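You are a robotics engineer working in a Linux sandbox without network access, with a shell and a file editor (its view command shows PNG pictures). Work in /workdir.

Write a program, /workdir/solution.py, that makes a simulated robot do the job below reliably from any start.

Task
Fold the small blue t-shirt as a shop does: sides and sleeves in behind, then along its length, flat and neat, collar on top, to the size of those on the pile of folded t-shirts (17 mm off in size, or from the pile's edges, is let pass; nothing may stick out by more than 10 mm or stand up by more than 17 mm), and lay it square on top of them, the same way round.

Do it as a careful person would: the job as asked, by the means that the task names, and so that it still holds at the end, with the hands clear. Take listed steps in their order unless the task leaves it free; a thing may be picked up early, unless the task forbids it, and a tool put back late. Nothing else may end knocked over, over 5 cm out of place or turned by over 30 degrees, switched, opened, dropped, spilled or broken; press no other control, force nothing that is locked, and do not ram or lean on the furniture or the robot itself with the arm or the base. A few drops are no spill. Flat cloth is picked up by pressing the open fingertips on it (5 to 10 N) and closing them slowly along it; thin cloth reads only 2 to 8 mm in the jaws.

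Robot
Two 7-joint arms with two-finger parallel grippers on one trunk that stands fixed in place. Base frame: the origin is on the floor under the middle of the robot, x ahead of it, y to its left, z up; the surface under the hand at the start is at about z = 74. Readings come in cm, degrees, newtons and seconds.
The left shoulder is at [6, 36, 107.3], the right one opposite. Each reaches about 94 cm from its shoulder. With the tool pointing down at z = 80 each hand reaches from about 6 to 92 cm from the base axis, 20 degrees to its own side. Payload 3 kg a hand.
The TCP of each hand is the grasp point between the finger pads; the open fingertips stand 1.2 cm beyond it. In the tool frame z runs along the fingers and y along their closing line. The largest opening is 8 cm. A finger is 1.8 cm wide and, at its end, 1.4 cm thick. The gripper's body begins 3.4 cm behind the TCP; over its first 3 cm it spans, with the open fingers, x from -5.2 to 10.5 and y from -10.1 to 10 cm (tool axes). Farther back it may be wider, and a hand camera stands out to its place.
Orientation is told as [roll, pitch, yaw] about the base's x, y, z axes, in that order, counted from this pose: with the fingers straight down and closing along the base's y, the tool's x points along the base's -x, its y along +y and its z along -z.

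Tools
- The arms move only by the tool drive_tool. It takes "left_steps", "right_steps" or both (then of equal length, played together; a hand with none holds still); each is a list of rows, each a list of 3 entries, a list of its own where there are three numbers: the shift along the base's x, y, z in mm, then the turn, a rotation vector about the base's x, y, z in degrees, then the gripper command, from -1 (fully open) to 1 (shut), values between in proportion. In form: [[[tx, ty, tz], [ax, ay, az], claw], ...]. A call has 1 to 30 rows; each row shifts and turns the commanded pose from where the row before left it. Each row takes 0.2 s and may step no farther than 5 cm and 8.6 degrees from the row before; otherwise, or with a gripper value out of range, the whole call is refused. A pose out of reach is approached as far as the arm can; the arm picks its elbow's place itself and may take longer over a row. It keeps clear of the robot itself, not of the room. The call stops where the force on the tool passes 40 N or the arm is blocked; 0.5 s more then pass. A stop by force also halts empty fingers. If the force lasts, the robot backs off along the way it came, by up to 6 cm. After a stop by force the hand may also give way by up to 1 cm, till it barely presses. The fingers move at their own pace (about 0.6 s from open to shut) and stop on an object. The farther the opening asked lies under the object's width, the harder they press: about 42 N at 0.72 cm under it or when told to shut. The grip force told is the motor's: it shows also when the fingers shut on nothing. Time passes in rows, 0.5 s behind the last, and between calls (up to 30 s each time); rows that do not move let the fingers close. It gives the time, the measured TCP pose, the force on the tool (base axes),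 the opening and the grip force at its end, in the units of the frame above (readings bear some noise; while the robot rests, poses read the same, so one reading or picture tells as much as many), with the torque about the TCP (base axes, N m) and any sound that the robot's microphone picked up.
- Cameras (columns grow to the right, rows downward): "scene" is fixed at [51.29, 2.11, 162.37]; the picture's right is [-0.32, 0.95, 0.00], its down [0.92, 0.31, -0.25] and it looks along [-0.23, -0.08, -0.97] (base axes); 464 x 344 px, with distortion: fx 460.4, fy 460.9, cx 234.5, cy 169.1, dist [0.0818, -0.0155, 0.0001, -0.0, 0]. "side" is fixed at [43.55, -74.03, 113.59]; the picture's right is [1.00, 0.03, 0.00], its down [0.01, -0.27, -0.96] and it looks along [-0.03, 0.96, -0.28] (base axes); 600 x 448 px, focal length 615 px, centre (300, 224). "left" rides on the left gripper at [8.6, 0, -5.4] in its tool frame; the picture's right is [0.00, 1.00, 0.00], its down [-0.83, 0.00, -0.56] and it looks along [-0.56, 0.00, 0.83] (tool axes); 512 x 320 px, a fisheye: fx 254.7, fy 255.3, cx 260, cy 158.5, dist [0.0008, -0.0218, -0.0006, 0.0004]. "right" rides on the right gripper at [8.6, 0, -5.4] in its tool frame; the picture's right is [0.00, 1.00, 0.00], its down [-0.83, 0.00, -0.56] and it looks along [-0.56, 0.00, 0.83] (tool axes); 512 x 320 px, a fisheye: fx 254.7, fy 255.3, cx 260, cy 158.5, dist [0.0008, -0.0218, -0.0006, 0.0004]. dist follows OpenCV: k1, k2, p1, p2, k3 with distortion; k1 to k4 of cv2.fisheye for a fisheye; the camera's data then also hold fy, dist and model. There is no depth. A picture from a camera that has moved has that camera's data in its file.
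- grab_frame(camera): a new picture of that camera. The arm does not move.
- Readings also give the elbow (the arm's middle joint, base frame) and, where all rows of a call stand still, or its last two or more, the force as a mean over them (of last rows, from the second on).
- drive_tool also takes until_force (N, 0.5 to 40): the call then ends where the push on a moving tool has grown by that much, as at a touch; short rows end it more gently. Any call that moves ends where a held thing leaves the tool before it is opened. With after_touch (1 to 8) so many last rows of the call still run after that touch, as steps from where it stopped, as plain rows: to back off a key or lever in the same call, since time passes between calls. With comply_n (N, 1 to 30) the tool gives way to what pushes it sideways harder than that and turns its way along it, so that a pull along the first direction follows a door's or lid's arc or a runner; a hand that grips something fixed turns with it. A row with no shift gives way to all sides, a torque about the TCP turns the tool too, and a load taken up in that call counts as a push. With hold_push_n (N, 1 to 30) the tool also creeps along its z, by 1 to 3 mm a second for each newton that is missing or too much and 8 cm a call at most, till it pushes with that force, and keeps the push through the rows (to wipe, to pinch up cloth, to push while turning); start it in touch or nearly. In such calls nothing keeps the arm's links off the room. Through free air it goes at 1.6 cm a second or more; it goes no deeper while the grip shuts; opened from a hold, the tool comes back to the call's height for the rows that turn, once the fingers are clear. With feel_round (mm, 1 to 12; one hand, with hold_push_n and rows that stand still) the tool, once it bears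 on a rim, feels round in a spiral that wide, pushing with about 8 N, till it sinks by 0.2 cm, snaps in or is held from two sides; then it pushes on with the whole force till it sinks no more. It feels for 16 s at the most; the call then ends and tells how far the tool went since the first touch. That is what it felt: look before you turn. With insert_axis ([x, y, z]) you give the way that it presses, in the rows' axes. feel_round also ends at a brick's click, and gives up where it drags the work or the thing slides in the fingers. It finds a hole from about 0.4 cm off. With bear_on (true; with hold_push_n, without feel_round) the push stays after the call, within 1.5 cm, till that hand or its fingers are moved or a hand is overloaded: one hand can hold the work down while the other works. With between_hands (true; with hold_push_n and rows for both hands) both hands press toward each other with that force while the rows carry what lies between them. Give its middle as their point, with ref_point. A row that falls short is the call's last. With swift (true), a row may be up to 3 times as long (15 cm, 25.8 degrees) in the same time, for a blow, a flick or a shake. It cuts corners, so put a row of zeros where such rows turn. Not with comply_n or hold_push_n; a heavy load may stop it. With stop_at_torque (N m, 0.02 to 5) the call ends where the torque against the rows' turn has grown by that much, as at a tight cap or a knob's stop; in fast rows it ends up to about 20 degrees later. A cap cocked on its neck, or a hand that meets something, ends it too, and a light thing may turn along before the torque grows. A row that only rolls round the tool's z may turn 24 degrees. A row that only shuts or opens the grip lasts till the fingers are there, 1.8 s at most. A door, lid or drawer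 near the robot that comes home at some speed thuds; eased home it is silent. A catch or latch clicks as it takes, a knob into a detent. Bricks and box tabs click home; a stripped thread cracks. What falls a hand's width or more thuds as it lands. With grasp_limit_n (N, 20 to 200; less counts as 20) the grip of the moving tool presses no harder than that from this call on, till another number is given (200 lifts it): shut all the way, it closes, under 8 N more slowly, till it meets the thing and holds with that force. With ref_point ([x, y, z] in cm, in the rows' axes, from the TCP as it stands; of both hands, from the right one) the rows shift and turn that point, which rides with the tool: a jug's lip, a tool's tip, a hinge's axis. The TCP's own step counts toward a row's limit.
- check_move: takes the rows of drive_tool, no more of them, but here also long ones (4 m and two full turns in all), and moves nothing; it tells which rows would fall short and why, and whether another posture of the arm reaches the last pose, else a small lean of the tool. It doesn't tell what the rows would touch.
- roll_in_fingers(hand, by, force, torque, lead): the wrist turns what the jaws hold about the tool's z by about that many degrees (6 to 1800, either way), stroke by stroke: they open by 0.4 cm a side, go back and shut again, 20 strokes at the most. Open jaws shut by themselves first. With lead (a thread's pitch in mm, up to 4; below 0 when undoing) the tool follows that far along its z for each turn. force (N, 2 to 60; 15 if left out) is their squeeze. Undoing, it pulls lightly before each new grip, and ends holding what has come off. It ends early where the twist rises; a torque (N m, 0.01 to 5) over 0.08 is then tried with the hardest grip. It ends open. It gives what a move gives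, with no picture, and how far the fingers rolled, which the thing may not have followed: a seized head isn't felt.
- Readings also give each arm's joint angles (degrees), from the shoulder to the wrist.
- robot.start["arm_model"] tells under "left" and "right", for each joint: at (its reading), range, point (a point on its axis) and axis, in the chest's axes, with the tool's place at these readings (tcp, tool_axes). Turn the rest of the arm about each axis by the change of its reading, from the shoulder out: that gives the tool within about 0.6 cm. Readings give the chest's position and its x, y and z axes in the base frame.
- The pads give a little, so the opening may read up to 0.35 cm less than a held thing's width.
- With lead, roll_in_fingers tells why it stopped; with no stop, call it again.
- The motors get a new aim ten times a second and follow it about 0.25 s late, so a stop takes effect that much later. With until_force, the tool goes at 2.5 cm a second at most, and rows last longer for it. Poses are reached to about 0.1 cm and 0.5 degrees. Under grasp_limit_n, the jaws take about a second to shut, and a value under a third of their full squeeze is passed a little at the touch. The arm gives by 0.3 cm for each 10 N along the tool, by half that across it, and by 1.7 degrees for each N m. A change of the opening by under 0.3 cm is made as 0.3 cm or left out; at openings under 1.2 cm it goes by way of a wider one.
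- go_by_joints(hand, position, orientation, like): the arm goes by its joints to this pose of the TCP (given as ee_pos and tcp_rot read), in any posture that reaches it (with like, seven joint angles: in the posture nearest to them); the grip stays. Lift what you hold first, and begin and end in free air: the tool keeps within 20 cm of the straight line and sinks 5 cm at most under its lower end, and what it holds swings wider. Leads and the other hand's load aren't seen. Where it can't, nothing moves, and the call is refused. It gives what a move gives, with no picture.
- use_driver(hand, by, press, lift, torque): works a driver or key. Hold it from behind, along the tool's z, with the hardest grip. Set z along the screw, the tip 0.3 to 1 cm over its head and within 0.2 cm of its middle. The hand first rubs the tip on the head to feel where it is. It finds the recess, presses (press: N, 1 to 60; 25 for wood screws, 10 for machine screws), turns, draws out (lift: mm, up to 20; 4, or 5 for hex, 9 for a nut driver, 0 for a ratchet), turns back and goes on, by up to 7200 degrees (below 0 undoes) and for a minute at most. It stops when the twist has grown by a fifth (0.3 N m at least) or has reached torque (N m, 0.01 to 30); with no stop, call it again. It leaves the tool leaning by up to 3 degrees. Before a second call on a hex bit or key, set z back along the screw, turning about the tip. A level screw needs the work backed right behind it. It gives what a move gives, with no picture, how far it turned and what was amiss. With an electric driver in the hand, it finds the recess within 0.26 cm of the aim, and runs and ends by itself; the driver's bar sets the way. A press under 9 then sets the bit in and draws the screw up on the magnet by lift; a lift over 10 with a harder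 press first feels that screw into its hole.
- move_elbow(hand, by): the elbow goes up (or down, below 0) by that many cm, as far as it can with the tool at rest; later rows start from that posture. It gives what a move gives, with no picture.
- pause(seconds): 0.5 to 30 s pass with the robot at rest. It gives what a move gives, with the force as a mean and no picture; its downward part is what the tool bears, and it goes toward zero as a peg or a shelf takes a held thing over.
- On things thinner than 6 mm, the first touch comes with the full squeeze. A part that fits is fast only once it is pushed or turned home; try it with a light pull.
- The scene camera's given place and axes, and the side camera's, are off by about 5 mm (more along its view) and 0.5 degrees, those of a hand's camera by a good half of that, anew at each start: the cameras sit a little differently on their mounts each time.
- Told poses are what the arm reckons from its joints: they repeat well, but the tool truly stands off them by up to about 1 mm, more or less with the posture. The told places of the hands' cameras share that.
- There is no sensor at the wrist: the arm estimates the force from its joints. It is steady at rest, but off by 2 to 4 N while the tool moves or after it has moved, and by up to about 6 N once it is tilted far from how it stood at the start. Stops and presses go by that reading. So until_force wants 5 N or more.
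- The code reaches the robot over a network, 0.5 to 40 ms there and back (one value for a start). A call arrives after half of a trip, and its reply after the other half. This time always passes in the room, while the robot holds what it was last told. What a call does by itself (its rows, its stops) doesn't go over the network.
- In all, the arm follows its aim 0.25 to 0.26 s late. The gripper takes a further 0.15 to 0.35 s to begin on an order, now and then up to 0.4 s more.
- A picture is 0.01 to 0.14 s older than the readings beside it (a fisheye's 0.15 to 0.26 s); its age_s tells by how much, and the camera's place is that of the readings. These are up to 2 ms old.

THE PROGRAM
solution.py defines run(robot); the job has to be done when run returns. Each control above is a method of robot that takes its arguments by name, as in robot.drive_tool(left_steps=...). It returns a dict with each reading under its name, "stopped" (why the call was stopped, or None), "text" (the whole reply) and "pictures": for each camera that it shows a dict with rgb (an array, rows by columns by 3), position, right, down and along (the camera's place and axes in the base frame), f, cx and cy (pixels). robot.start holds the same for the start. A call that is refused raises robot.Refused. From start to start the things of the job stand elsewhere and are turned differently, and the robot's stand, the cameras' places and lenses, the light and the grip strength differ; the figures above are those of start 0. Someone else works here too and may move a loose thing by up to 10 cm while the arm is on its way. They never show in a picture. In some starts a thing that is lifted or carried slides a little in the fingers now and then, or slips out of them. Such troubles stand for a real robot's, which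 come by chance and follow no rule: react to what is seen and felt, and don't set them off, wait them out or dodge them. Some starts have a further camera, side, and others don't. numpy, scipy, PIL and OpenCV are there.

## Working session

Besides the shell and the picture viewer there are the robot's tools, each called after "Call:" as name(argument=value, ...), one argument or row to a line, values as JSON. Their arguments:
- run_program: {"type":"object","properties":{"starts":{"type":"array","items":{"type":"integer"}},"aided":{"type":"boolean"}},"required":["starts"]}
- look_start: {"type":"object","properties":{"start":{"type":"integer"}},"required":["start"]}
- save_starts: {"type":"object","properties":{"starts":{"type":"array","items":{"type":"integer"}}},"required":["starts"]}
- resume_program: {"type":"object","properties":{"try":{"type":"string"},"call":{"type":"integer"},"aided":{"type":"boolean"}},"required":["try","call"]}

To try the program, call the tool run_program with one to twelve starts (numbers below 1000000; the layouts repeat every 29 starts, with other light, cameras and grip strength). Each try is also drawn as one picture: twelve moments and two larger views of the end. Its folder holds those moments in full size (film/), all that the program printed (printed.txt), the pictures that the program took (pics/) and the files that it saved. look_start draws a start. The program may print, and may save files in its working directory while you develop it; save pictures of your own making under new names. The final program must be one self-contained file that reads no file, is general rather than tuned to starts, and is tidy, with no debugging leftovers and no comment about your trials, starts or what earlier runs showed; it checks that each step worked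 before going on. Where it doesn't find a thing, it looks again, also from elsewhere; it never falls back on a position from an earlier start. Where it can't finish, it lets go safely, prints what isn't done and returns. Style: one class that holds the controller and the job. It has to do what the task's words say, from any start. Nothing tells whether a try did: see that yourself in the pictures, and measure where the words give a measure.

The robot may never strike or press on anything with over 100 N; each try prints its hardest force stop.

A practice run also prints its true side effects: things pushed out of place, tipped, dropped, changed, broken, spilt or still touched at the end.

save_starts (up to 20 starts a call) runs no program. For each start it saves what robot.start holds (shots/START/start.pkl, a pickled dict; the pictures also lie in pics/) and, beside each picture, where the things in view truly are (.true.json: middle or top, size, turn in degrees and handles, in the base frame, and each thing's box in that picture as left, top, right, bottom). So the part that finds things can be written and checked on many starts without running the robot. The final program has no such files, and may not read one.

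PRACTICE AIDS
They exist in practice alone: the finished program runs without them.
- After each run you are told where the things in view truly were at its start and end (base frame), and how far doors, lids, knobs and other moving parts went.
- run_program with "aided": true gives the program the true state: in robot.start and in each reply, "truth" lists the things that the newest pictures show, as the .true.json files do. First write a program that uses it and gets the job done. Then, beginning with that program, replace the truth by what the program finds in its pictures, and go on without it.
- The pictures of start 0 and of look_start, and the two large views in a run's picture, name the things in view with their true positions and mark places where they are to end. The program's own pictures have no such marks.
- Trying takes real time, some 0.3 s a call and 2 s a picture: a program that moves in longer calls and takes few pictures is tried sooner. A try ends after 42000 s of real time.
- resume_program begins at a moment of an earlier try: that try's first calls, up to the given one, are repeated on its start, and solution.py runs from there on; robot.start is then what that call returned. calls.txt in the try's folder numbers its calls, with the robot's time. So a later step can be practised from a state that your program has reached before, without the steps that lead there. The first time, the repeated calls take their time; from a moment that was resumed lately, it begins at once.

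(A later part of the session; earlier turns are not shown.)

```bash
cd /workdir && sed -n 1,480p src.py
```

```text
"""Fold a t-shirt as a shop does and lay it on the pile of folded ones.

The shirt lies face down. Both hands fold each side in, then the collar half over the
hem half, which brings the front to the top. The packet is turned round on the table,
and the right hand draws it up onto the pile by a corner of its fold.

Lengths are in cm and angles in degrees. A frame is (x, y, heading) on the table; its own
coordinates are (along, across), with "along" pointing toward the collar. A pose is
(x, y, z, yaw, lean toward x, lean toward y, opening).
"""
from contextlib import suppress

import cv2
import numpy as np
from scipy.ndimage import map_coordinates
from scipy.optimize import least_squares
from scipy.spatial.transform import Rotation


class ShirtFolder:
    HANDS = ("left", "right")
    SIDE = {"left": 1, "right": -1}
    OTHER = {"left": "right", "right": "left"}
    SHOULDER = {"left": np.array([6.0, 36.0, 107.3]), "right": np.array([6.0, -36.0, 107.3])}
    WRIST_RANGE = (24.0, 69.0)
    FINGERTIP = 1.2
    TRIES = 4

    # Half of the shirt's outline, from the middle of the hem to the middle of the neck.
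    HALF_OUTLINE = np.array([(0, 0), (0, 16.65), (26.2, 16.65), (24.8, 20.45), (33.8, 26.05),
                             (39.35, 16.75), (40.85, 13.45), (43.3, 7.2), (44.9, 5.45),
                             (43.5, 2.8), (43.15, 0)])
    LENGTH = 44.9

    # The top view that all pictures are mapped to.
    CELL = 0.2
    GRID_X = np.arange(8, 116, CELL, dtype=np.float32)
    GRID_Y = np.arange(-85, 75, CELL, dtype=np.float32)
    # The table's red, green and blue over its green, under neutral light.
    WOOD = np.array([1.285, 1.0, 0.594], np.float32)

    # Side fold grips: along, across, skew of the closing line, bite, allowance for the fold's roundness.
    # The hem end is folded a little narrower, so that the collar half covers it.
    SLEEVE = (34.0, 25.9, 10, 3.3, 1.3)
    HEM = (1.8, 16.65, 0, 3.0, -0.6)
    # Length fold grips, on the shoulders: across, bite, allowance, height at which they let go.
    COLLAR = (7.5, 4.6, 1.1, 2.2)
    # The height of a fold's swing over its radius. The length fold is rolled low, so that the sleeves cannot fall open.
    SIDE_ARCH, LENGTH_ARCH = 0.88, 0.52
    # The left hand leans outward in the length fold, so that the wrists keep apart.
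    SPLAY = {"left": 11, "right": 0}
    # The packet is drawn along its diagonal, this far turned from its length.
    DIAGONAL = 40
    # It trails like a cart: its axle is this far behind the grip, and comes into line over this distance.
    TRAIL, SETTLING = 18.0, 10.0
    # The corner is carried this high over the pile, so that the packet does not shove the top shirt.
    PULL_HEIGHT = 10.0
    # The pile's rim holds the lower half back, which shifts the halves sideways by this much.
    PULL_SHEAR = 0.7
    # How far the trailing corner runs to the right of the track: when drawn straight, and more for each degree of bend.
    TAIL_OFFSET = (0.25, -0.04)
    # What the job lets pass in size and place.
    TOLERANCE = 1.7

    class Trouble(Exception):
        """The job cannot be finished."""

    class Mishap(Trouble):
        """A step went wrong and may be tried again."""

    def __init__(self, robot):
        self.robot = robot
        self.state = robot.start
        self.table = 74.0
        self.rise = 4.0
        self.shirt = self.pile = self.packet = None
        self.length = self.width = self.size = self.front = None
        self.folded = set()
        self.bare = np.zeros((len(self.GRID_X), len(self.GRID_Y)), bool)
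        self.camera_shift = {hand: self.camera_offset(hand) for hand in self.HANDS}
        self.aim = {hand: np.array([0, 0, 0, 0, 0, 0, self.state[hand + "_opening"]], float) for hand in self.HANDS}
        self.sent = {}
        for hand in self.HANDS:
            self.resync(hand)

    # ------------------------------------------------------------------ geometry

    @staticmethod
    def heading(angle):
        return np.array([np.cos(np.radians(angle)), np.sin(np.radians(angle))])

    @staticmethod
    def bearing(vector):
        return np.degrees(np.arctan2(vector[1], vector[0]))

    def to_base(self, frame, local):
        c, s = self.heading(frame[2])
        return np.asarray(local) @ np.array([[c, s], [-s, c]]) + frame[:2]

    def to_local(self, frame, points):
        c, s = self.heading(frame[2])
        return (np.asarray(points)[..., :2] - frame[:2]) @ np.array([[c, -s], [s, c]])

    def moved(self, frame, along, across, turn=0):
        return np.append(self.to_base(frame, (along, across)), frame[2] + turn)

    @staticmethod
    def trace(corners):
        return np.vstack([np.linspace(a, b, 12) for a, b in zip(corners, corners[1:])])

    def rectangle(self, margin=0.0):
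        corners = np.array([(1, 1), (1, -1), (-1, -1), (-1, 1), (1, 1)])
        return self.trace(corners * (self.length / 2 + margin, self.width / 2 + margin))

    def clearance(self, frame, outline):
        """The least distance of an outline from the pile."""
        local = np.abs(self.to_local(self.pile, self.to_base(frame, outline))) - (self.length / 2, self.width / 2)
        return np.linalg.norm(np.maximum(local, 0), axis=1).min()

    def floor_at(self, point):
        """The height above the table of what a shirt would lie on at a point."""
        over_pile = self.length is not None and self.clearance(np.append(point, 0), np.zeros((1, 2))) == 0
        return self.rise if over_pile else 0.0

    @staticmethod
    def alike(frame, other):
        return np.linalg.norm((frame - other)[:2]) < 1.5 and abs(frame[2] - other[2]) < 5

    def span(self, hand, frame, along, across):
        """The level distance of a point of the frame from a shoulder."""
        return np.linalg.norm(self.to_base(frame, (along, across)) - self.SHOULDER[hand][:2])

    def left_edge(self):
        """The y up to which the table has been seen; a wall may stand there."""
        return self.cells(self.bare)[:, 1].max(initial=48)

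    # -------------------------------------------------------------------- motion

    def pose(self, point, height, yaw, opening, lean=(0, 0)):
        """The fingertips this high above a point of the table."""
        return np.array([*point, self.table + self.FINGERTIP + height, yaw, *lean, opening], float)

    @staticmethod
    def changed(pose, shift=(0, 0), up=0.0, opening=None):
        return np.array([*(pose[:2] + shift), pose[2] + up, *pose[3:6], pose[6] if opening is None else opening])

    @staticmethod
    def attitude(yaw, lean):
        return Rotation.from_rotvec((lean[1], -lean[0], 0), degrees=True) * Rotation.from_euler("z", yaw, degrees=True)

    def side_lean(self, pose):
        """The part of a pose's lean that keeps both fingertips level."""
        ahead = self.heading(pose[3])
        return ahead * (ahead @ pose[4:6])

    def stretch(self, hand, pose):
        """The distance of the wrist from the shoulder."""
        outward = self.heading(self.bearing(pose[:2] - self.SHOULDER[hand][:2]))
        wrist = pose[:3] + self.attitude(pose[3], pose[4:6]).apply((0, 0, 20.7)) - 8.8 * np.append(outward, 0)
        return np.linalg.norm(wrist - self.SHOULDER[hand])

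    def command(self, hand, pose):
        """The TCP's place and attitude for a pose; the hand leans where the arm would be too straight or too bent."""
        stretch, (least, most) = self.stretch(hand, pose), self.WRIST_RANGE
        outward, ahead = self.heading(self.bearing(pose[:2] - self.SHOULDER[hand][:2])), self.heading(pose[3])
        share = outward @ ahead
        extra = (ahead * np.clip(3.6 * max(stretch - most, 0) * share / (share ** 2 + 0.08), -15, 15)
                 - outward * np.clip(3 * (least - stretch), 0, 15))
        cosine, sine = self.heading(np.linalg.norm(extra + self.side_lean(pose)))
        shift = np.append(-self.FINGERTIP * np.radians(extra), 0.9 * sine + self.FINGERTIP * (cosine - 1))
        return pose[:3] + shift, self.attitude(pose[3], pose[4:6] + extra)

    def place_of(self, hand):
        return np.array(self.state[hand + "_ee_pos"], float)

    def resync(self, hand):
        """Take the measured pose as the commanded one."""
        attitude = Rotation.from_euler("xyz", self.state[hand + "_tcp_rot"], degrees=True)
        down = attitude.apply((0, 0, -1))
        lean = self.heading(self.bearing(down)) * np.degrees(np.arccos(min(-down[2], 1)))
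        turn = (self.attitude(self.aim[hand][3], lean).inv() * attitude).as_rotvec(degrees=True)[2]
        self.aim[hand] = np.array([*self.place_of(hand), self.aim[hand][3] + turn, *lean, self.aim[hand][6]])
        self.sent[hand] = (self.place_of(hand), attitude)

    def rows_through(self, hand, poses):
        """Rows from the commanded pose through these; a turn too large for one row is made up in the next."""
        rows = []
        for pose in poses:
            (place, attitude), (last_place, last_attitude) = self.command(hand, pose), self.sent[hand]
            turn = (attitude * last_attitude.inv()).as_rotvec(degrees=True)
            turn *= 8.5 / max(np.linalg.norm(turn), 8.5)
            rows.append([(10 * (place - last_place)).tolist(), turn.tolist(), float(np.clip(1 - pose[6] / 4, -1, 1))])
            self.sent[hand] = (place, Rotation.from_rotvec(turn, degrees=True) * last_attitude)
        self.aim[hand] = poses[-1]
        return rows

    def fits_rows(self, hand, poses):
        commands = [self.command(hand, pose) for pose in poses]
        return all(np.linalg.norm(b[0] - a[0]) < 4.6 and (b[1] * a[1].inv()).magnitude() < np.radians(8)
                   for a, b in zip(commands, commands[1:]))

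    def plan(self, paths):
        """One pose a row for each hand, so that the hands pass their waypoints together."""
        steps = {hand: [self.aim[hand]] for hand in paths}
        for waypoints in zip(*paths.values()):
            ends = dict(zip(paths, waypoints))
            count = int(max(np.abs((end - steps[hand][-1])[:4] / (4.6, 4.6, 4.6, 8)).max() for hand, end in ends.items())) + 1
            while not all(self.fits_rows(hand, np.linspace(steps[hand][-1], end, count + 1)) for hand, end in ends.items()):
                count += 1
            for hand, end in ends.items():
                steps[hand].extend(np.linspace(steps[hand][-1], end, count + 1)[1:])
        return {hand: np.array(poses[1:]) for hand, poses in steps.items()}

    def drive(self, steps, **options):
        """One call of the robot; gives the reason if the hands did not get to its end."""
        self.state = self.robot.drive_tool(**{hand + "_steps": self.rows_through(hand, poses) for hand, poses in steps.items()}, **options)
        stopped = self.state["stopped"]
        if not stopped and any(np.linalg.norm(self.sent[hand][0] - self.place_of(hand)) > 1.5 for hand in steps):
            stopped = "a hand fell short"
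        if stopped:
            for hand in steps:
                self.resync(hand)
        return stopped

    def move(self, **paths):
        """Drive one hand or both through their waypoints; after a stop that is no bump, go on in shorter calls."""
        for batch in (30, 4, 4):
            steps = self.plan(paths)
            for first in range(0, len(next(iter(steps.values()))), batch):
                part = {hand: poses[first:first + batch] for hand, poses in steps.items()}
                stopped = self.drive(part)
                if stopped:
                    break
            if not stopped:
                return
            if "force" in stopped:
                break
            reached = np.argmin(sum(np.linalg.norm((poses - self.aim[hand])[:, :4], axis=1) for hand, poses in part.items()))
            paths = {hand: poses[first + reached:] for hand, poses in steps.items()}
            for hand in paths:
                self.raise_elbow(hand)
        raise self.Mishap(stopped)

    def travel(self, **goals):
        """Go to new poses above the things on the table; two hands pass each other on their own sides."""
        middle = np.mean([(self.aim[hand][1], goal[1]) for hand, goal in goals.items()])
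        paths = {}
        for hand, goal in goals.items():
            ways = np.array([self.aim[hand], goal])
            ways[:, 2] = np.maximum(ways[:, 2], self.table + 10)
            ways[:, 0] = np.maximum(ways[:, 0], np.interp(np.abs(ways[:, 1] - self.SHOULDER[hand][1]), (6, 14), (46, 38)))
            if len(goals) == 2:
                ways[:, 1] += self.SIDE[hand] * np.maximum(16 - self.SIDE[hand] * (ways[:, 1] - middle), 0)
            paths[hand] = [*ways, goal]
        self.move(**paths)
        for hand in goals:
            self.raise_elbow(hand)

    def raise_elbow(self, hand):
        """Bring an elbow that has drifted sideways or toward the wall back above the line from shoulder to hand."""
        line = np.append(self.SHOULDER[hand][:2], self.bearing(self.place_of(hand) - self.SHOULDER[hand]))
        elbow = self.state[hand + "_elbow"]
        along, across = self.to_local(line, elbow)
        if (abs(across) > 9 and along > 5) or elbow[1] > self.left_edge() - 13:
            self.state = self.robot.move_elbow(hand=hand, by=10)

    def feel(self, hand, point, expected):
        """The height of the surface at a point: where the fingertips touch twice running."""
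        self.travel(**{hand: self.pose(point, expected - self.table + 2, self.aim[hand][3], 4.0)})
        for _ in range(self.TRIES):
            before = self.place_of(hand)[2]
            touched = self.drive({hand: [self.changed(self.aim[hand], up=-0.115 * row) for row in range(30)]}, until_force=6)
            if touched and before - self.place_of(hand)[2] < 0.3:
                height = self.place_of(hand)[2] - self.FINGERTIP
                self.move(**{hand: [self.changed(self.aim[hand], up=8)]})
                return height
        raise self.Trouble("no surface is felt")

    def let_down(self):
        """Set down whatever the hands hold, open them and lift them clear."""
        for hand in self.HANDS:
            pose = self.aim[hand]
            if pose[6] == 0 and self.holds(hand):
                self.move(**{hand: [self.changed(pose, up=min(self.table + self.floor_at(pose[:2]) + 4 - pose[2], 0))]})
            if self.aim[hand][2] < self.table + 14 or pose[6] == 0:
                self.release([hand])

    # -------------------------------------------------------------------- vision

    def camera_offset(self, hand):
        """How far a hand's camera sits to the right of its told place, from the open fingers' mirror line."""
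        picture = self.state["pictures"][hand]
        grey = cv2.GaussianBlur(picture["rgb"].min(axis=2).astype(np.float32), (0, 0), 1.0)
        slope = cv2.Sobel(np.log(grey + 20), cv2.CV_32F, 1, 0)[235:280]
        told = float(self.project(picture, *self.place_of(hand))[0])
        arms, doubled = np.arange(85, 135), round(2 * told) + np.arange(-40, 41)
        scores = [-(slope[:, k // 2 - arms] * slope[:, k - k // 2 + arms]).sum() for k in doubled]
        return 0.048 * (told - doubled[np.argmax(scores)] / 2)

    def corrected(self, camera, picture):
        shift = self.camera_shift.get(camera, 0.0)
        return {**picture, "position": np.array(picture["position"]) + shift * np.array(picture["right"])}

    def look(self, *cameras):
        return [self.corrected(camera, self.robot.grab_frame(camera=camera)["pictures"][camera]) for camera in cameras]

    def viewpoint(self, hand, frame, floor, distance):
        """The pose within reach from which a hand's camera looks most steeply down on a frame's origin."""
        for lean in range(-12, 16, 3):
            pose = self.pose(frame[:2], floor - self.FINGERTIP, frame[2], 4.0, lean * self.heading(frame[2]))
            pose[:3] += self.attitude(pose[3], pose[4:6]).apply((8.6 - 0.48 * distance, 0, 0.88 * distance - 5.4))
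            if self.stretch(hand, pose) < self.WRIST_RANGE[1]:
                break
        pose[1] = min(pose[1], self.left_edge() - 20)
        return pose

    @staticmethod
    def project(picture, x, y, z):
        """Pixel coordinates of base-frame points; -1 where the camera cannot see them."""
        offset = [v - np.float32(p) for v, p in zip((x, y, z), picture["position"])]
        a, b, depth = (sum(v * np.float32(c) for v, c in zip(offset, picture[axis]))
                       for axis in ("right", "down", "along"))
        k = [float(v) for v in picture.get("dist", np.zeros(5))]
        if picture.get("model") == "fisheye":
            radius = np.hypot(a, b) + 1e-6
            angle = np.arctan2(radius, depth)
            t = angle * angle
            scale = angle * (1 + t * (k[0] + t * (k[1] + t * (k[2] + t * k[3])))) / radius
            seen = angle < 1.0
        else:
            front = np.maximum(depth, 1)
            t = np.minimum((a * a + b * b) / (front * front), 1)
            scale = (1 + t * (k[0] + t * (k[1] + t * k[4]))) / front
            seen = (depth > 1) & (t < 0.8)
        column = picture["f"] * a * scale + picture["cx"]
        row = picture.get("fy", picture["f"]) * b * scale + picture["cy"]
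        return np.where(seen, column, -1).astype(np.float32), row.astype(np.float32)

    def balanced(self, picture):
        """The picture's smoothed colours without their cast, judged by the table."""
        rgb = cv2.GaussianBlur(picture["rgb"].astype(np.float32), (0, 0), 0.7)
        ratios = rgb[::2, ::2] / np.maximum(rgb[::2, ::2, 1:2], 20) / self.WOOD
        wood = ratios[np.all(np.abs(ratios - 1) < (0.17, 0.01, 0.25), axis=2)]
        return rgb / np.median(wood, axis=0) if len(wood) > 3000 else rgb

    def top_view(self, picture, colour, height):
        """Two masks on a plane at that height above the table: what has the colour, and the table round it."""
        r, g, b = cv2.split(self.balanced(picture))
        total = r + g + b + 15
        cool, red = (b - r) / total, (r - 2 * g + b) / total - 0.09
        around = cool < -0.1
        if colour == "blue":
            sure = (cool > 0.085) & (b > 1.08 * g)
            score = np.where(cv2.dilate(sure.astype(np.uint8), np.ones((5, 5))) > 0, cool, np.minimum(cool, -0.02))
        elif colour == "red":
            score, around = red, around & (red < -0.05)
        else:
            warm = (r - g) / total
            score = np.minimum(warm - 0.65 * np.percentile(np.append(warm[around & (red < -0.05)], 0.1), 70), -0.1 - cool)
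        maps = self.project(picture, self.GRID_X[:, None], self.GRID_Y[None, :], np.float32(self.table + height))
        found = cv2.remap(score.astype(np.float32), *maps, cv2.INTER_LINEAR, borderValue=-1) > 0
        found = cv2.morphologyEx(found.astype(np.uint8), cv2.MORPH_OPEN, cv2.getStructuringElement(cv2.MORPH_CROSS, (3, 3)))
        return found > 0, cv2.remap(around.astype(np.uint8), *maps, cv2.INTER_NEAREST) > 0

    def map_table(self, pictures):
        """Add what the pictures show of the table top."""
        for picture in pictures:
            seen = self.top_view(picture, "wood", 0)[0] | self.top_view(picture, "blue", 0)[0]
            self.bare |= cv2.morphologyEx(seen.astype(np.uint8), cv2.MORPH_OPEN, np.ones((9, 9))) > 0

    def on_table(self, points):
        cells = (points - (self.GRID_X[0], self.GRID_Y[0])) / self.CELL
        return map_coordinates(self.bare.view(np.uint8), cells.T, order=0) > 0

    def cells(self, mask):
        return np.column_stack([self.GRID_X[rows], self.GRID_Y[columns]]).astype(float)

    def edge_points(self, view):
        """Points where the cloth borders on the table or the pile, and not on a finger."""
        cloth, around = (mask.astype(np.uint8) for mask in view)
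        rim = cv2.morphologyEx(cloth, cv2.MORPH_GRADIENT, cv2.getStructuringElement(cv2.MORPH_CROSS, (3, 3)))
        return self.cells((rim > 0) & (cv2.dilate(around, np.ones((7, 7), np.uint8)) > 0))

    def shirt_views(self, pictures):
        return [self.top_view(picture, "blue", 0.2 + 0.15 * len(self.folded)) for picture in pictures]

    def shape(self):
        """Signed distances from the shirt's outline as far as it is folded, on a 1 mm grid."""
        outline = np.vstack([self.HALF_OUTLINE, self.HALF_OUTLINE[::-1] * (1, -1)])
        mask = np.zeros((1000, 1000), np.uint8)
        cv2.fillPoly(mask, [np.round((outline[:, ::-1] * 10 + (500, 200)) * 16).astype(np.int32)], 1, shift=4)
        for hand in self.folded:
            mask[:, self.SIDE[hand] * (np.arange(1000) - 500) > self.width * 5] = 0
        return (cv2.distanceTransform(1 - mask, cv2.DIST_L2, 5) - cv2.distanceTransform(mask, cv2.DIST_L2, 5)) / 10

    @staticmethod
    def outside(shape, local):
        return map_coordinates(shape, (local * 10 + (200, 500)).T, order=1, mode="nearest")

    def search(self, views):
        """The frame in which the shirt best covers the cloth that the views show."""
        shape = self.shape()
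        score = np.clip(sum(cloth.astype(np.float32) - around for cloth, around in views), -1, 1)
        score = cv2.copyMakeBorder(score[::5, ::5], 36, 36, 36, 36, cv2.BORDER_CONSTANT, value=0)
        offsets = np.stack(np.meshgrid(np.arange(-36, 37), np.arange(-36, 37), indexing="ij"), -1).reshape(-1, 2)
        best = (150, None)
        for angle in range(-90, 91, 5):
            local = self.to_local(np.array([0, 0, angle]), offsets) + (self.LENGTH / 2, 0)
            stamp = (self.outside(shape, local) < 0).astype(np.float32).reshape(73, 73)
            _, value, _, (column, row) = cv2.minMaxLoc(cv2.matchTemplate(score, stamp, cv2.TM_CCORR))
            if value > best[0]:
                best = (value, self.moved(np.array([self.GRID_X[0] + row, self.GRID_Y[0] + column, angle]), -self.LENGTH / 2, 0))
        return best[1]

    def fit(self, points, frame):
        """Refine the shirt's frame on edge points; also gives the share of them that lie on its outline."""
        if len(points) < 100:
            return frame, 0.0
        shape, points = self.shape(), points[::max(1, len(points) // 800)]
        for scale in (1.5, 0.3):
            frame = least_squares(lambda f: self.outside(shape, self.to_local(f, points)), frame, loss="cauchy",
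                                  f_scale=scale, max_nfev=25).x
        return frame, float(np.mean(np.abs(self.outside(shape, self.to_local(frame, points))) < 1.4))

    def nudge(self, points, site):
        """The shirt's frame, shifted so that it fits best round one site."""
        shape = self.shape()
        points = points[np.linalg.norm(points - site, axis=1) < 8]
        points = points[np.abs(self.outside(shape, self.to_local(self.shirt, points))) < 2]
        if len(points) < 40:
            return self.shirt
        shift = least_squares(lambda d: np.append(self.outside(shape, self.to_local(self.shirt, points - d)), d), (0.01, 0.01),
                              loss="cauchy", f_scale=0.3, diff_step=0.1).x
        return self.shirt + np.append(shift, 0)

    @staticmethod
    def line(along, across):
        """Robust straight line across = offset + slope * along."""
        return least_squares(lambda p: p[0] + p[1] * along - across, (np.median(across), 0), loss="cauchy", f_scale=0.2).x

    def square_up(self, points, frame, start, end):
        """Centre a frame between the two folded sides; gives it with the width at both ends."""
        local = self.to_local(frame, points)
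        local = local[(local[:, 0] > start + 2) & (local[:, 0] < end - 4) & (np.abs(local[:, 1]) > 5) & (np.abs(local[:, 1]) < 14)]
        sides = [local[local[:, 1] * side > 0] for side in (1, -1)]
        if min(len(side) for side in sides) < 30:
            raise self.Mishap("the folded sides are not seen")
        left, right = (self.line(*side.T) for side in sides)
        offset, slope = (left + right) / 2
        return self.moved(frame, 0, offset, np.degrees(np.arctan(slope))), [(left - right) @ (1, along) for along in (start, end)]

    def contour(self, picture, colour, height):
        """The outer border of the largest patch of that colour."""
        cloth = cv2.morphologyEx(self.top_view(picture, colour, height)[0].astype(np.uint8), cv2.MORPH_CLOSE, np.ones((7, 7)))
        border = max(cv2.findContours(cloth, cv2.RETR_EXTERNAL, cv2.CHAIN_APPROX_NONE)[0], key=cv2.contourArea, default=None)
        if border is None or cv2.contourArea(border) * self.CELL ** 2 < 100:
            return None
        return np.column_stack([self.GRID_X[border[:, 0, 1]], self.GRID_Y[border[:, 0, 0]]]).astype(float)

    def box(self, points, heading):
        """Frame (middle, heading of the collar) and size (length, width) of a folded shirt."""
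        middle, _, angle = cv2.minAreaRect(points.astype(np.float32))
        frame = np.array([*middle, angle + 90 * round((heading - angle) / 90)])
        frame, widths = self.square_up(points, frame, -10.5, 11.5)
        along, across = self.to_local(frame, points).T
        fold = np.median(along[(np.abs(across) < 6) & (along < 0)])
        collar = np.mean([along[(across * side > 0) & (along > 0)].max() for side in (1, -1)])
        return self.moved(frame, (fold + collar) / 2, 0), np.array([collar - fold, np.mean(widths)]) + self.CELL

    def collar_heading(self, points):
        """The heading of a folded shirt's end with the neck opening."""
        middle, size, angle = cv2.minAreaRect(points.astype(np.float32))
        frame = np.array([*middle, angle + (90 if size[0] < size[1] else 0)])
        along, across = self.to_local(frame, points).T
        centre, horns = along[np.abs(across) < 1.5], along[np.abs(np.abs(across) - 5) < 1.5]
        if min(len(centre), len(horns)) == 0:
            return 0.0
        turned = horns.max() - centre.max() < centre.min() - horns.min()
        return (frame[2] + 180 * turned + 100) % 360 - 100
```

```bash
cd /workdir && sed -n 480,1000p src.py
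```

```text
        return (frame[2] + 180 * turned + 100) % 360 - 100

    # ------------------------------------------------------------------- finding

    def look_round(self):
        """Pictures of the whole table, first from the fixed cameras and then from each hand in three places."""
        yield self.look(*(camera for camera in self.robot.start["pictures"]))
        for x, y in ((55, 18), (50, 45), (72, 25)):
            self.travel(**{hand: self.viewpoint(hand, np.array([x, y * side, 0.0]), 0, 42) for hand, side in self.SIDE.items()})
            yield self.look(*self.HANDS)

    def locate_shirt(self, views=None):
        """Find the shirt anywhere on the table."""
        views = views or []
        for pictures in self.look_round():
            views += self.shirt_views(pictures)
            self.shirt = self.search(views)
            if self.shirt is not None:
                return
        raise self.Trouble("the blue shirt is not seen")

    def view_shirt(self, far):
        """Views of the shirt from above by both hands, and its edge points in them."""
        self.travel(**{hand: self.viewpoint(hand, self.moved(self.shirt, 31 if hand == far else 16, 16 * side), 0, 36)
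                       for hand, side in self.SIDE.items()})
        pictures = self.look(*self.HANDS)
        self.map_table(pictures)
        views = self.shirt_views(pictures)
        return views, np.vstack([self.edge_points(view) for view in views])

    def inspect_shirt(self, far):
        """Measure the shirt's frame, searching for it anew if it is not where it was."""
        for _ in range(self.TRIES):
            views, points = self.view_shirt(far)
            frame, match = self.fit(points, self.shirt)
            if match > 0.7:
                self.shirt = frame
                return
            self.locate_shirt(views)
        raise self.Trouble("the shirt does not lie in the expected shape")

    def measure_folded(self, frame, colour, floor):
        """Frame and size of a folded shirt near a frame, from above by the right hand; also gives the picture."""
        for _ in range(self.TRIES):
            facing = frame - (0, 0, 180 * round(frame[2] / 180))
            self.travel(right=self.viewpoint("right", facing, floor + 1, 33))
            picture, = self.look("right")
            self.map_table([picture])
            points = self.contour(picture, colour, floor + 1)
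            middle = self.sighting(colour, floor + 1) if points is None else cv2.minAreaRect(points.astype(np.float32))[0]
            if points is None or np.linalg.norm(middle - frame[:2]) > 4:
                frame = np.append(middle, frame[2])
                continue
            found, size = self.box(points, frame[2])
            if colour == "red" or size[1] > size[0] + 1:
                found, size = self.box(points, self.collar_heading(points))
            return found, size, picture
        raise self.Trouble(f"the folded {colour} shirt cannot be measured")

    def sighting(self, colour, height):
        """Roughly where a folded shirt lies."""
        for pictures in self.look_round():
            borders = [border for border in (self.contour(picture, colour, height) for picture in pictures) if border is not None]
            if borders:
                return np.median([border.mean(axis=0) for border in borders], axis=0)
        raise self.Trouble(f"the folded {colour} shirt is not seen")

    def measure_pile(self):
        """Gives the pile's size; its rounded rim makes it look about a centimetre smaller than it is."""
        self.pile, size, _ = self.measure_folded(self.pile, "red", self.rise - 2)
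        return size + 1.2

    def measure_packet(self):
        self.packet, self.size, picture = self.measure_folded(self.packet, "blue", self.floor_at(self.packet[:2]))
        return picture

    def beyond_packet(self, points):
        """How far points lie outside the packet's rectangle."""
        return (np.abs(self.to_local(self.packet, points)) - self.size / 2).max(axis=1)

    # --------------------------------------------------------------------- cloth

    def slide(self, frame, goals, sites, height):
        """Press open fingertips on the cloth at each hand's site and slide it through the goal frames."""
        def at(where, hand, above):
            along, across, yaw = sites[hand]
            return self.pose(self.to_base(where, (along, across)), height + above, where[2] + yaw, 8.0)

        self.travel(**{hand: at(frame, hand, 7) for hand in sites})
        path = []
        for begin, end in zip([frame] + goals, goals):
            count = int(max(np.linalg.norm((end - begin)[:2]) / 3, abs(end[2] - begin[2]) / 7.5)) + 1
            path += list(np.linspace(begin, end, count + 1)[1:])
        self.move(**{hand: [at(frame, hand, above) for above in (2.5, 1.2, 0.6, 0.3, 0.1, 0, 0)]
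                     + [at(where, hand, 0) for where in path] + [at(path[-1], hand, above) for above in (0, 3.5, 8)] for hand in sites})

    def edge_grip(self, point, outward, bite, yaw, lean=3, splay=0):
        """The pose for pinching an edge: the outer finger, a little the lower one, comes down just beside it."""
        return self.pose(point + self.heading(outward) * (0.35 - bite / 2), 0, yaw, bite,
                         splay * self.heading(yaw) - lean * self.heading(outward))

    def pinch(self, grips, height):
        """Press the open fingertips down and sweep the edge in against the inner finger."""
        self.move(**{hand: [self.changed(grip, up=height + above) for above in (5, 2.3, 1.2, 0.7, 0.4, 0.2, 0)]
                     for hand, grip in grips.items()})
        paths = {}
        for hand, grip in grips.items():
            bite, inward = grip[6], self.heading(self.bearing(grip[4:6] - self.side_lean(grip)))
            paths[hand] = [self.changed(grip, inward * share * bite / 2, height, opening)
                           for share, opening in ((0.1, 0.75 * bite), (0.4, 0.5 * bite), (0.7, 1.1), (1, 1.1), (1, 0))]
        self.move(**paths)

    def holds(self, hand):
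        return self.state[hand + "_opening"] > 0.12

    def release(self, hands):
        self.move(**{hand: [self.changed(self.aim[hand], up=up, opening=3.0) for up in (0.4, 0.6, 1, 3, 9)] for hand in hands})

    def grasp(self, sight, hands, height):
        """Pinch where sight() gives grips for the free hands; a hand that misses looks and tries again, a little lower."""
        free = list(hands)
        for attempt in range(self.TRIES):
            grips = sight(free)
            self.pinch({hand: grips[hand] for hand in free}, height - 0.07 * attempt)
            free = [hand for hand in hands if not self.holds(hand) or self.state[hand + "_grasp_force"] < 2.5]
            if not free:
                return
            self.release(free)
        raise self.Mishap("the cloth cannot be pinched")

    def turn_over(self, axis, arch, creases, heights, twists):
        """Swing the held edge over the crease in half an ellipse; if it slips out on the way up, lay it back."""
        paths = {hand: [] for hand in self.HANDS}
        for hand in self.HANDS:
            yaw, lean = self.aim[hand][3], self.side_lean(self.aim[hand])
            local = self.to_local(self.shirt, self.aim[hand])
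            radius = local[axis] - creases[hand]
            for share in np.linspace(0, 1, 15):
                local[axis] = creases[hand] + radius * np.cos(np.pi * share)
                height = arch * abs(radius) * np.sin(np.pi * share) + 0.3 + (heights[hand] - 0.3) * share
                paths[hand].append(self.pose(self.to_base(self.shirt, local), height, yaw + twists[hand] * share, 0, lean))
        for first, last in ((1, 2), (3, 7)):
            self.move(**{hand: path[first:last + 1] for hand, path in paths.items()})
            if not all(self.holds(hand) for hand in self.HANDS):
                self.move(**{hand: path[last::-1] for hand, path in paths.items()})
                self.let_go({hand: self.bearing(path[0] - path[-1]) for hand, path in paths.items()})
                raise self.Mishap("the cloth slipped out")
        self.move(**{hand: path[8:] for hand, path in paths.items()})

    def let_go(self, onward, sweep=4.2):
        """Open with the rear finger at rest, tip the held edge over with it, and rise."""
        steps = [(0.5, 0, 1.5), *((ahead, 0, 3) for ahead in np.arange(1.3, sweep - 0.5, 0.95)),
                 (sweep, 0.3, 3), (sweep + 0.6, 3, 3), (sweep - 1.5, 7, 3)]
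        self.move(**{hand: [self.changed(self.aim[hand], ahead * self.heading(angle), up, opening) for ahead, up, opening in steps]
                     for hand, angle in onward.items()})

    # ------------------------------------------------------------------- folding

    def survey(self):
        """Find the shirt and the pile, and feel the heights of the table and the pile."""
        self.map_table([self.corrected(hand, self.robot.start["pictures"][hand]) for hand in self.HANDS])
        self.locate_shirt()
        self.pile = np.append(self.sighting("red", self.rise), 0)
        self.inspect_shirt("right")
        self.measure_pile()
        top = self.feel("right", self.pile[:2], self.table + self.rise) + 0.15
        self.table = self.feel("left", self.to_base(self.shirt, (20, 8)), self.table) - 0.34
        self.rise = top - self.table
        self.length, self.width = self.measure_pile()
        self.inspect_shirt("right")
        self.front = min(self.to_base(self.shirt, [(0, 16.6), (0, -16.6)])[:, 0].min(), self.to_base(self.pile, self.rectangle())[:, 0].min())

    def better_place(self, outline, strain):
        """A frame near the shirt's that is easier to reach and off the pile and the table's front edge, if there is one."""
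        def effort(move):
            return 11 + np.linalg.norm(move * (1, 1, 0.5))

        pivot, gap = self.moved(self.shirt, self.LENGTH / 2, 0), self.clearance(self.shirt, outline)
        least, best = 8 * strain(self.shirt) + (60 if gap < 2.5 else 0), None
        moves = np.stack(np.meshgrid(np.arange(-15, 16, 1.5), np.arange(-24, 25, 1.5), np.arange(-24, 25, 4)), -1).reshape(-1, 3)
        for move in sorted(moves, key=effort):
            if effort(move) > least:
                break
            goal = self.moved(pivot + move, -self.LENGTH / 2, 0)
            cost = effort(move) + 8 * strain(goal)
            if (cost < least and self.to_base(goal, outline)[:, 0].min() > self.front - 0.5 and self.clearance(goal, outline) > 3.2
                    and self.clearance((self.shirt + goal) / 2, outline) > min(gap, 3) - 0.3):
                least, best = cost, goal
        return best

    def crowding(self, hand, frame, far, near):
        """How much too closely an arm that reaches for a far point passes the other hand; the straighter, the lower it is."""
        line = np.append(self.SHOULDER[hand][:2], self.bearing(self.to_base(frame, far) - self.SHOULDER[hand][:2]))
        passing = -self.SIDE[hand] * self.to_local(line, self.to_base(frame, near))[1]
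        return max(0.6 * (self.span(hand, frame, *far) - 1.1 * passing - 64.5), 0)

    def make_room(self):
        """Slide the flat shirt, if need be, to where both hands can fold it."""
        def strain(frame):
            return max(self.to_base(frame, (34, 26))[1] - leftmost, 0) + sum(
                max(self.span(hand, frame, 34, -7 * side) - 79.5, 0) + max(31 - self.span(hand, frame, 2, 2 * side), 0)
                + self.crowding(hand, frame, (34, -7 * side), (2, -2 * side)) for hand, side in self.SIDE.items())

        leftmost = self.left_edge() - 17
        outline = self.trace(np.vstack([self.HALF_OUTLINE[1:7], self.HALF_OUTLINE[6:0:-1] * (1, -1)]))
        for allowed in (0.5, 1.5, 1.5):
            goal = self.better_place(outline, strain)
            if goal is None or (strain(self.shirt) < allowed and self.clearance(self.shirt, outline) > 2):
                return
            lead = "left" if self.to_local(self.shirt, self.to_base(goal, (22, 0)))[1] > 0 else "right"
            side = self.SIDE[lead]
            self.slide(self.shirt, [goal], {lead: (32.5, 17.5 * side, 0), self.OTHER[lead]: (5, 9.5 * side, 0)}, 0.1)
            self.shirt = goal
            self.inspect_shirt("right")

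    def fold_side(self, far):
        """Fold in the side of the hand `far`, which takes the sleeve while the other takes the hem."""
        side, near = self.SIDE[far], self.OTHER[far]
        sites = {far: self.SLEEVE, near: self.HEM}

        def grip(hand, frame):
            along, across, skew, bite, _ = sites[hand]
            return self.edge_grip(self.to_base(frame, (along, side * across)), frame[2] + side * (90 - skew), bite, frame[2] - side * skew)

        def sight(hands):
            self.move(**{hand: [self.changed(grip(hand, self.shirt), up=10)] for hand in hands})
            seen = {hand: self.edge_points(view) for hand, view in zip(hands, self.shirt_views(self.look(*hands)))}
            if len(hands) == 2:
                points = np.vstack(list(seen.values()))
                frame, match = self.fit(points[self.to_local(self.shirt, points)[:, 1] * side > -5], self.shirt)
                if match < 0.7 or np.linalg.norm((frame - self.shirt)[:2]) > 2.5:
                    raise self.Mishap("the shirt is not where it was")
                self.shirt = frame
            return {hand: grip(hand, self.nudge(seen[hand], grip(hand, self.shirt)[:2])) for hand in hands}

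        if not self.folded:
            self.make_room()
        self.grasp(sight, self.HANDS, -0.1)
        skew = self.SLEEVE[2]
        self.turn_over(1, self.SIDE_ARCH, {hand: side * (self.width / 2 + site[4]) for hand, site in sites.items()},
                       {far: 1.4 + 0.4 * len(self.folded), near: 1.1 + 0.3 * len(self.folded)}, {far: 2 * side * skew, near: 0})
        self.let_go({far: self.shirt[2] - side * (90 - skew), near: self.shirt[2] - side * 90})
        self.move(**{far: [self.changed(self.aim[far], 18 * self.heading(self.shirt[2] + side * 90), 5)]})

    def side_is_in(self, hand):
        """Whether that side lies folded in, with nothing sticking out."""
        points = self.view_shirt("left")[1]
        self.folded.add(hand)
        frame, match = self.fit(points, self.shirt)
        beyond = self.outside(self.shape(), self.to_local(frame, points))
        if match > 0.7 and np.percentile(beyond[beyond < 18], 98) < 2.6:
            self.shirt = frame
            return True
        self.folded.remove(hand)
        self.inspect_shirt(hand)
        return False

    def fold_length(self):
        """Take the shoulders and lay the collar half on the hem half."""
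        across, bite, allowance, height = self.COLLAR

        def strain(frame):
            return max(27.5 - frame[0], 0) + sum(max(self.span(hand, frame, 41.2, across * side) - 76, 0)
                                                 + max(32.5 - self.span(hand, frame, 0, across * side), 0)
                                                 for hand, side in self.SIDE.items())

        def sight(hands):
            if len(hands) == 2:
                self.travel(**{hand: self.pose(self.to_base(self.shirt, (30, 15 * side)), 20, self.shirt[2] - 90 * side, bite)
                               for hand, side in self.SIDE.items()})
                points = np.vstack([self.edge_points(view) for view in self.shirt_views(self.look(*hands))])
                frame, match = self.fit(points, self.shirt)
                if match < 0.65 or np.linalg.norm((frame - self.shirt)[:2]) > 3.5:
                    raise self.Mishap("the shirt is not where it was")
                self.shirt = self.square_up(points, frame, 0, self.LENGTH)[0]
                at_collar = self.nudge(points, self.to_base(self.shirt, (self.LENGTH, 0)))
                self.shirt = self.moved(self.shirt, self.to_local(self.shirt, at_collar)[0], 0)
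            edge = np.interp(across - 0.9, *self.HALF_OUTLINE[8:4:-1, ::-1].T)
            return {hand: self.edge_grip(self.to_base(self.shirt, (edge, side * across)), self.shirt[2], bite,
                                         self.shirt[2] - 90 * side, 4, self.SPLAY[hand]) for hand, side in self.SIDE.items()}

        goal = self.better_place(self.rectangle() * (self.LENGTH / self.length, 1) + (self.LENGTH / 2, 0), strain)
        if goal is not None:
            # The arm that comes more from the side takes the far end, so that it does not pass over the other hand.
            far = max(self.HANDS, key=lambda hand: abs(self.to_local((self.shirt + goal) / 2, self.SHOULDER[hand])[1]))
            self.slide(self.shirt, [goal], {hand: (33 if hand == far else 9, 2 * side, 0) for hand, side in self.SIDE.items()}, 0.45)
            self.shirt = goal
        self.grasp(sight, self.HANDS, 0.05)
        self.shirt = self.moved(self.shirt, 0, -self.PULL_SHEAR, np.degrees(self.PULL_SHEAR / 40))
        crease = self.LENGTH - self.length - allowance
        self.turn_over(0, self.LENGTH_ARCH, *(dict.fromkeys(self.HANDS, value) for value in (crease, height, 0)))
        self.packet = self.moved(self.shirt, self.LENGTH - 1.5 * self.length - 1, 0, 180)
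        self.let_go(dict.fromkeys(self.HANDS, self.shirt[2] + 180))
        self.move(**{hand: [self.changed(self.aim[hand], 20 * self.heading(self.shirt[2]) + (0, 4 * side), 10)]
                     for hand, side in self.SIDE.items()})
        self.raise_elbow("left")

    def length_is_folded(self):
        """Whether the shirt is a packet of about the pile's size."""
        if self.packet is None:
            self.inspect_shirt("left")
            return False
        self.travel(left=self.pose((66, min(self.packet[1] + 30, self.left_edge() - 24)), 26, 0, 4.0),
                    right=self.viewpoint("right", self.packet - (0, 0, 180), 1, 33))
        self.measure_packet()
        if np.abs(self.size - (self.length, self.width)).max() > 2 * self.TOLERANCE:
            raise self.Trouble("the folded shirt measures %.1f by %.1f cm" % tuple(self.size))
        return True

    # ------------------------------------------------------------------ stacking

    def staging_place(self):
        """Where the packet has to lie for being drawn onto the pile in a gentle curve, clear of walls and edges."""
        axle, choices = (self.TRAIL - 10.5) * self.heading(self.DIAGONAL), []
        for bend in range(0, 66, 5):
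            for distance in np.arange(20, 45, 0.5):
                rear = self.moved(self.pile, *(axle + distance * self.heading(self.DIAGONAL + bend / 2)), bend)
                frame = self.moved(rear, *-axle)
                if self.clearance(frame, self.rectangle()) > 3:
                    break
            for spare in np.arange(3, -2, -0.5):
                outline = self.to_base(frame, self.rectangle(spare))
                beside_pile = np.all(np.abs(self.to_local(self.pile, outline)) < (self.length / 2 + 8, self.width / 2 + 8), axis=1)
                if np.all(self.on_table(outline) | beside_pile) and self.span("right", frame, -3, 0) < 81:
                    choices.append((max(bend - 15, 45 - 3 * bend) + 3 * (3 - spare) ** 2, frame))
        if not choices:
            raise self.Trouble("there is no room beside the pile")
        return min(choices, key=lambda choice: choice[0])[1]

    def way_past_pile(self, begin, goal):
        """Frames through which the packet gets to the goal without brushing the pile."""
        for detour in range(0, 21, 4):
            corner = goal + (0, detour, 0)
            if min(self.clearance(frame, self.rectangle()) for frame in np.linspace(begin, corner, 20)[5:]) > 2.2:
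                return [corner, goal] if detour else [goal]
        return [goal]

    def slide_packet(self, goal):
        """Turn the packet round in the open and slide it to the goal, pressing harder if it stays behind."""
        height = 0.7
        for _ in range(self.TRIES + 1):
            if self.alike(self.packet, goal):
                return
            site, way = -3 if self.span("right", goal, 0, 0) > 78 else 0, self.way_past_pile(self.packet, goal)
            if abs(goal[2] - self.packet[2]) > 30:
                middle = self.packet + (max(0, self.front + 16 - self.packet[0]), 0, 0)
                while self.clearance(middle, np.zeros((1, 2))) < 18:
                    middle += (0, 1, 0)
                site, way = 0, [middle, np.append(middle[:2], goal[2] + 0.02 * (goal[2] - middle[2]))]
            self.slide(self.packet, way, {"right": (site, 0, 0)}, height)
            self.packet = way[-1]
            self.measure_packet()
            if not self.alike(self.packet, way[-1]):
                height = max(height - 0.15, 0.3)
        raise self.Trouble("the folded shirt does not slide to the pile")

    def take_corner(self):
        """Pinch the right corner of the packet's fold, along its diagonal."""
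        corner = self.to_base(self.packet, 0.4 - self.size / 2)
        diagonal = self.packet[2] + self.DIAGONAL
        grip, floor = self.edge_grip(corner, diagonal + 180, 4.2, diagonal - 90), self.floor_at(corner)

        def sight(hands):
            self.travel(right=self.changed(grip, up=floor + 11))
            points = self.contour(self.look("right")[0], "blue", floor + 1)
            near = [] if points is None else points[np.linalg.norm(points - corner, axis=1) < 6]
            if len(near) < 20 or np.percentile(np.abs(self.beyond_packet(near)), 70) > 1.8:
                raise self.Mishap("the folded shirt is not where it was")
            return {"right": grip}

        self.grasp(sight, ["right"], floor + 0.55)

    def trailing_corner(self, track):
        """How far to the left of the track the far corner of the held packet lies."""
        grip = self.to_local(track, self.aim["right"])
        points = self.to_local(track, self.cells(self.top_view(self.look("right")[0], "blue", 0.7)[0])) - grip
        points = points[(np.abs(points[:, 1]) < 1.3 * points[:, 0]) & (points[:, 0] < 27)]
        if len(points) < 200:
            raise self.Mishap("the folded shirt does not follow")
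        reach = points @ self.heading(15)
        return grip[1] + points[reach > np.percentile(reach, 99.7) - 1.2, 1].mean()

    def draw_onto_pile(self):
        """Draw the packet up by the held corner along the pile's diagonal, steering its far corner into line."""
        held = self.to_local(self.packet, self.aim["right"])
        track = self.moved(self.pile, *(held - 0.2), self.DIAGONAL)
        (begin, aside), bend = self.to_local(track, self.aim["right"]), self.packet[2] - self.pile[2]
        floor = self.floor_at(self.aim["right"][:2])

        def at(ahead, beside):
            height = min(floor + 2 + 3.3 * (begin - ahead), self.rise + self.PULL_HEIGHT, self.rise + 1.3 + 1.2 * ahead)
            yaw = track[2] - 90 + np.interp(ahead, (min(12, begin / 2), begin), (0, bend))
            return self.pose(self.to_base(track, (ahead, beside)), height, yaw, 0)

        def draw(path):
            self.move(right=path)
            self.packet = self.moved(np.append(path[-1][:2], self.pile[2]), *-held)
            if not self.holds("right"):
                raise self.Mishap("the folded shirt slipped out")

        ahead, axle, drift = begin, aside + self.TRAIL * self.heading(bend)[1], 0.0
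        path = [at(ahead, aside)]
        for stop in [stop for stop in (24.5, 19.5, 14.5, 7) if stop < begin - 4]:
            left_over = np.exp((4 - ahead) / self.SETTLING)
            steer = np.clip(-drift - axle * left_over / (1 - left_over), -4.5, 4.5)
            way, step = np.linspace(ahead, stop, 6, retstep=True)
            for point, beside in zip(way[1:], np.interp(way[1:], (ahead - 3, ahead), (steer, aside))):
                axle -= (beside + drift - axle) * step / self.SETTLING
                path.append(at(point, beside))
            draw(path)
            ahead, aside, path = stop, steer, []
            if stop > 10:
                seen = 0.72 * (self.trailing_corner(track) + np.dot(self.TAIL_OFFSET, (1, bend))) + 0.28 * aside
                drift, axle = drift + 1.3 * (seen - axle), seen
        draw(path + [at(share * ahead, aside * max(1.17 * share - 0.17, 0)) for share in (0.79, 0.57, 0.36, 0.14, 0)])
        self.let_go({"right": track[2] + 180}, 3.0)

    def lay_on_pile(self):
        """Bring the packet beside the pile and draw it up; one that lies well short of its place is drawn on."""
        offset = self.to_local(self.pile, self.packet)
        if self.clearance(self.packet, self.rectangle()) > 0.5:
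            self.measure_pile()
            planned = self.pile
            self.slide_packet(self.staging_place())
            self.measure_pile()
            if not self.alike(self.pile, planned):
                raise self.Mishap("the pile is not where it was")
        elif offset.min() < -1 or offset @ self.heading(self.DIAGONAL) < 2:
            raise self.Trouble("it lies %.1f cm and %.0f degrees off" % (np.linalg.norm(offset), self.packet[2] - self.pile[2]))
        self.take_corner()
        self.draw_onto_pile()

    def lies_on_pile(self):
        """Whether the packet lies square on the pile; red that shows beyond the pile's place means that it has shifted."""
        picture = self.measure_packet()
        red = self.to_local(self.pile, self.cells(self.top_view(picture, "red", self.rise - 1)[0]))
        beyond = red - np.clip(red, *np.outer((-0.5, 0.5), (self.length - 1, self.width - 1)))
        distance = np.linalg.norm(beyond, axis=1)
        beyond = beyond[(distance > 1) & (distance < 10)]
        if len(beyond) * self.CELL ** 2 > 8:
            self.pile = self.moved(self.pile, *np.percentile(beyond, (2, 98), axis=0).clip([[-10], [0]], [[0], [10]]).sum(axis=0))
        outline = self.to_local(self.pile, self.contour(picture, "blue", self.floor_at(self.packet[:2]) + 1))
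        misfit = np.array([-outline.min(axis=0), outline.max(axis=0)]) - (self.length / 2, self.width / 2)
        return np.abs(misfit).max() < self.TOLERANCE and abs(self.packet[2] - self.pile[2]) < 6

    # ----------------------------------------------------------------------- job

    def carry_out(self, step, worked):
        """Do a step, and do it again for as long as the check says that it has not worked."""
        for _ in range(self.TRIES):
            try:
                step()
            except self.Mishap as mishap:
                print("Looking again:", mishap)
                with suppress(self.Mishap):
                    self.let_down()
            if worked():
                return
        raise self.Trouble("it went wrong each time")

    def run(self):
        steps = [("finding the shirt and the pile", self.survey, lambda: self.front is not None),
                 ("folding the right side in", lambda: self.fold_side("right"), lambda: self.side_is_in("right")),
                 ("folding the left side in", lambda: self.fold_side("left"), lambda: self.side_is_in("left")),
                 ("folding the shirt along its length", self.fold_length, self.length_is_folded),
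                 ("laying it square on the pile", self.lay_on_pile, self.lies_on_pile)]
        try:
            while steps:
                self.carry_out(*steps[0][1:])
                steps.pop(0)
            print("The shirt lies on the pile, folded to %.1f by %.1f cm; the pile measures %.1f by %.1f cm."
                  % (*self.size, self.length, self.width))
        except (self.Trouble, self.robot.Refused) as trouble:
            print(f"Not done: {', '.join(step[0] for step in steps)} ({trouble}).")
            for hand in self.HANDS:
                self.resync(hand)
            with suppress(self.Trouble, self.robot.Refused):
                self.let_down()


def run(robot):
    ShirtFolder(robot).run()
```

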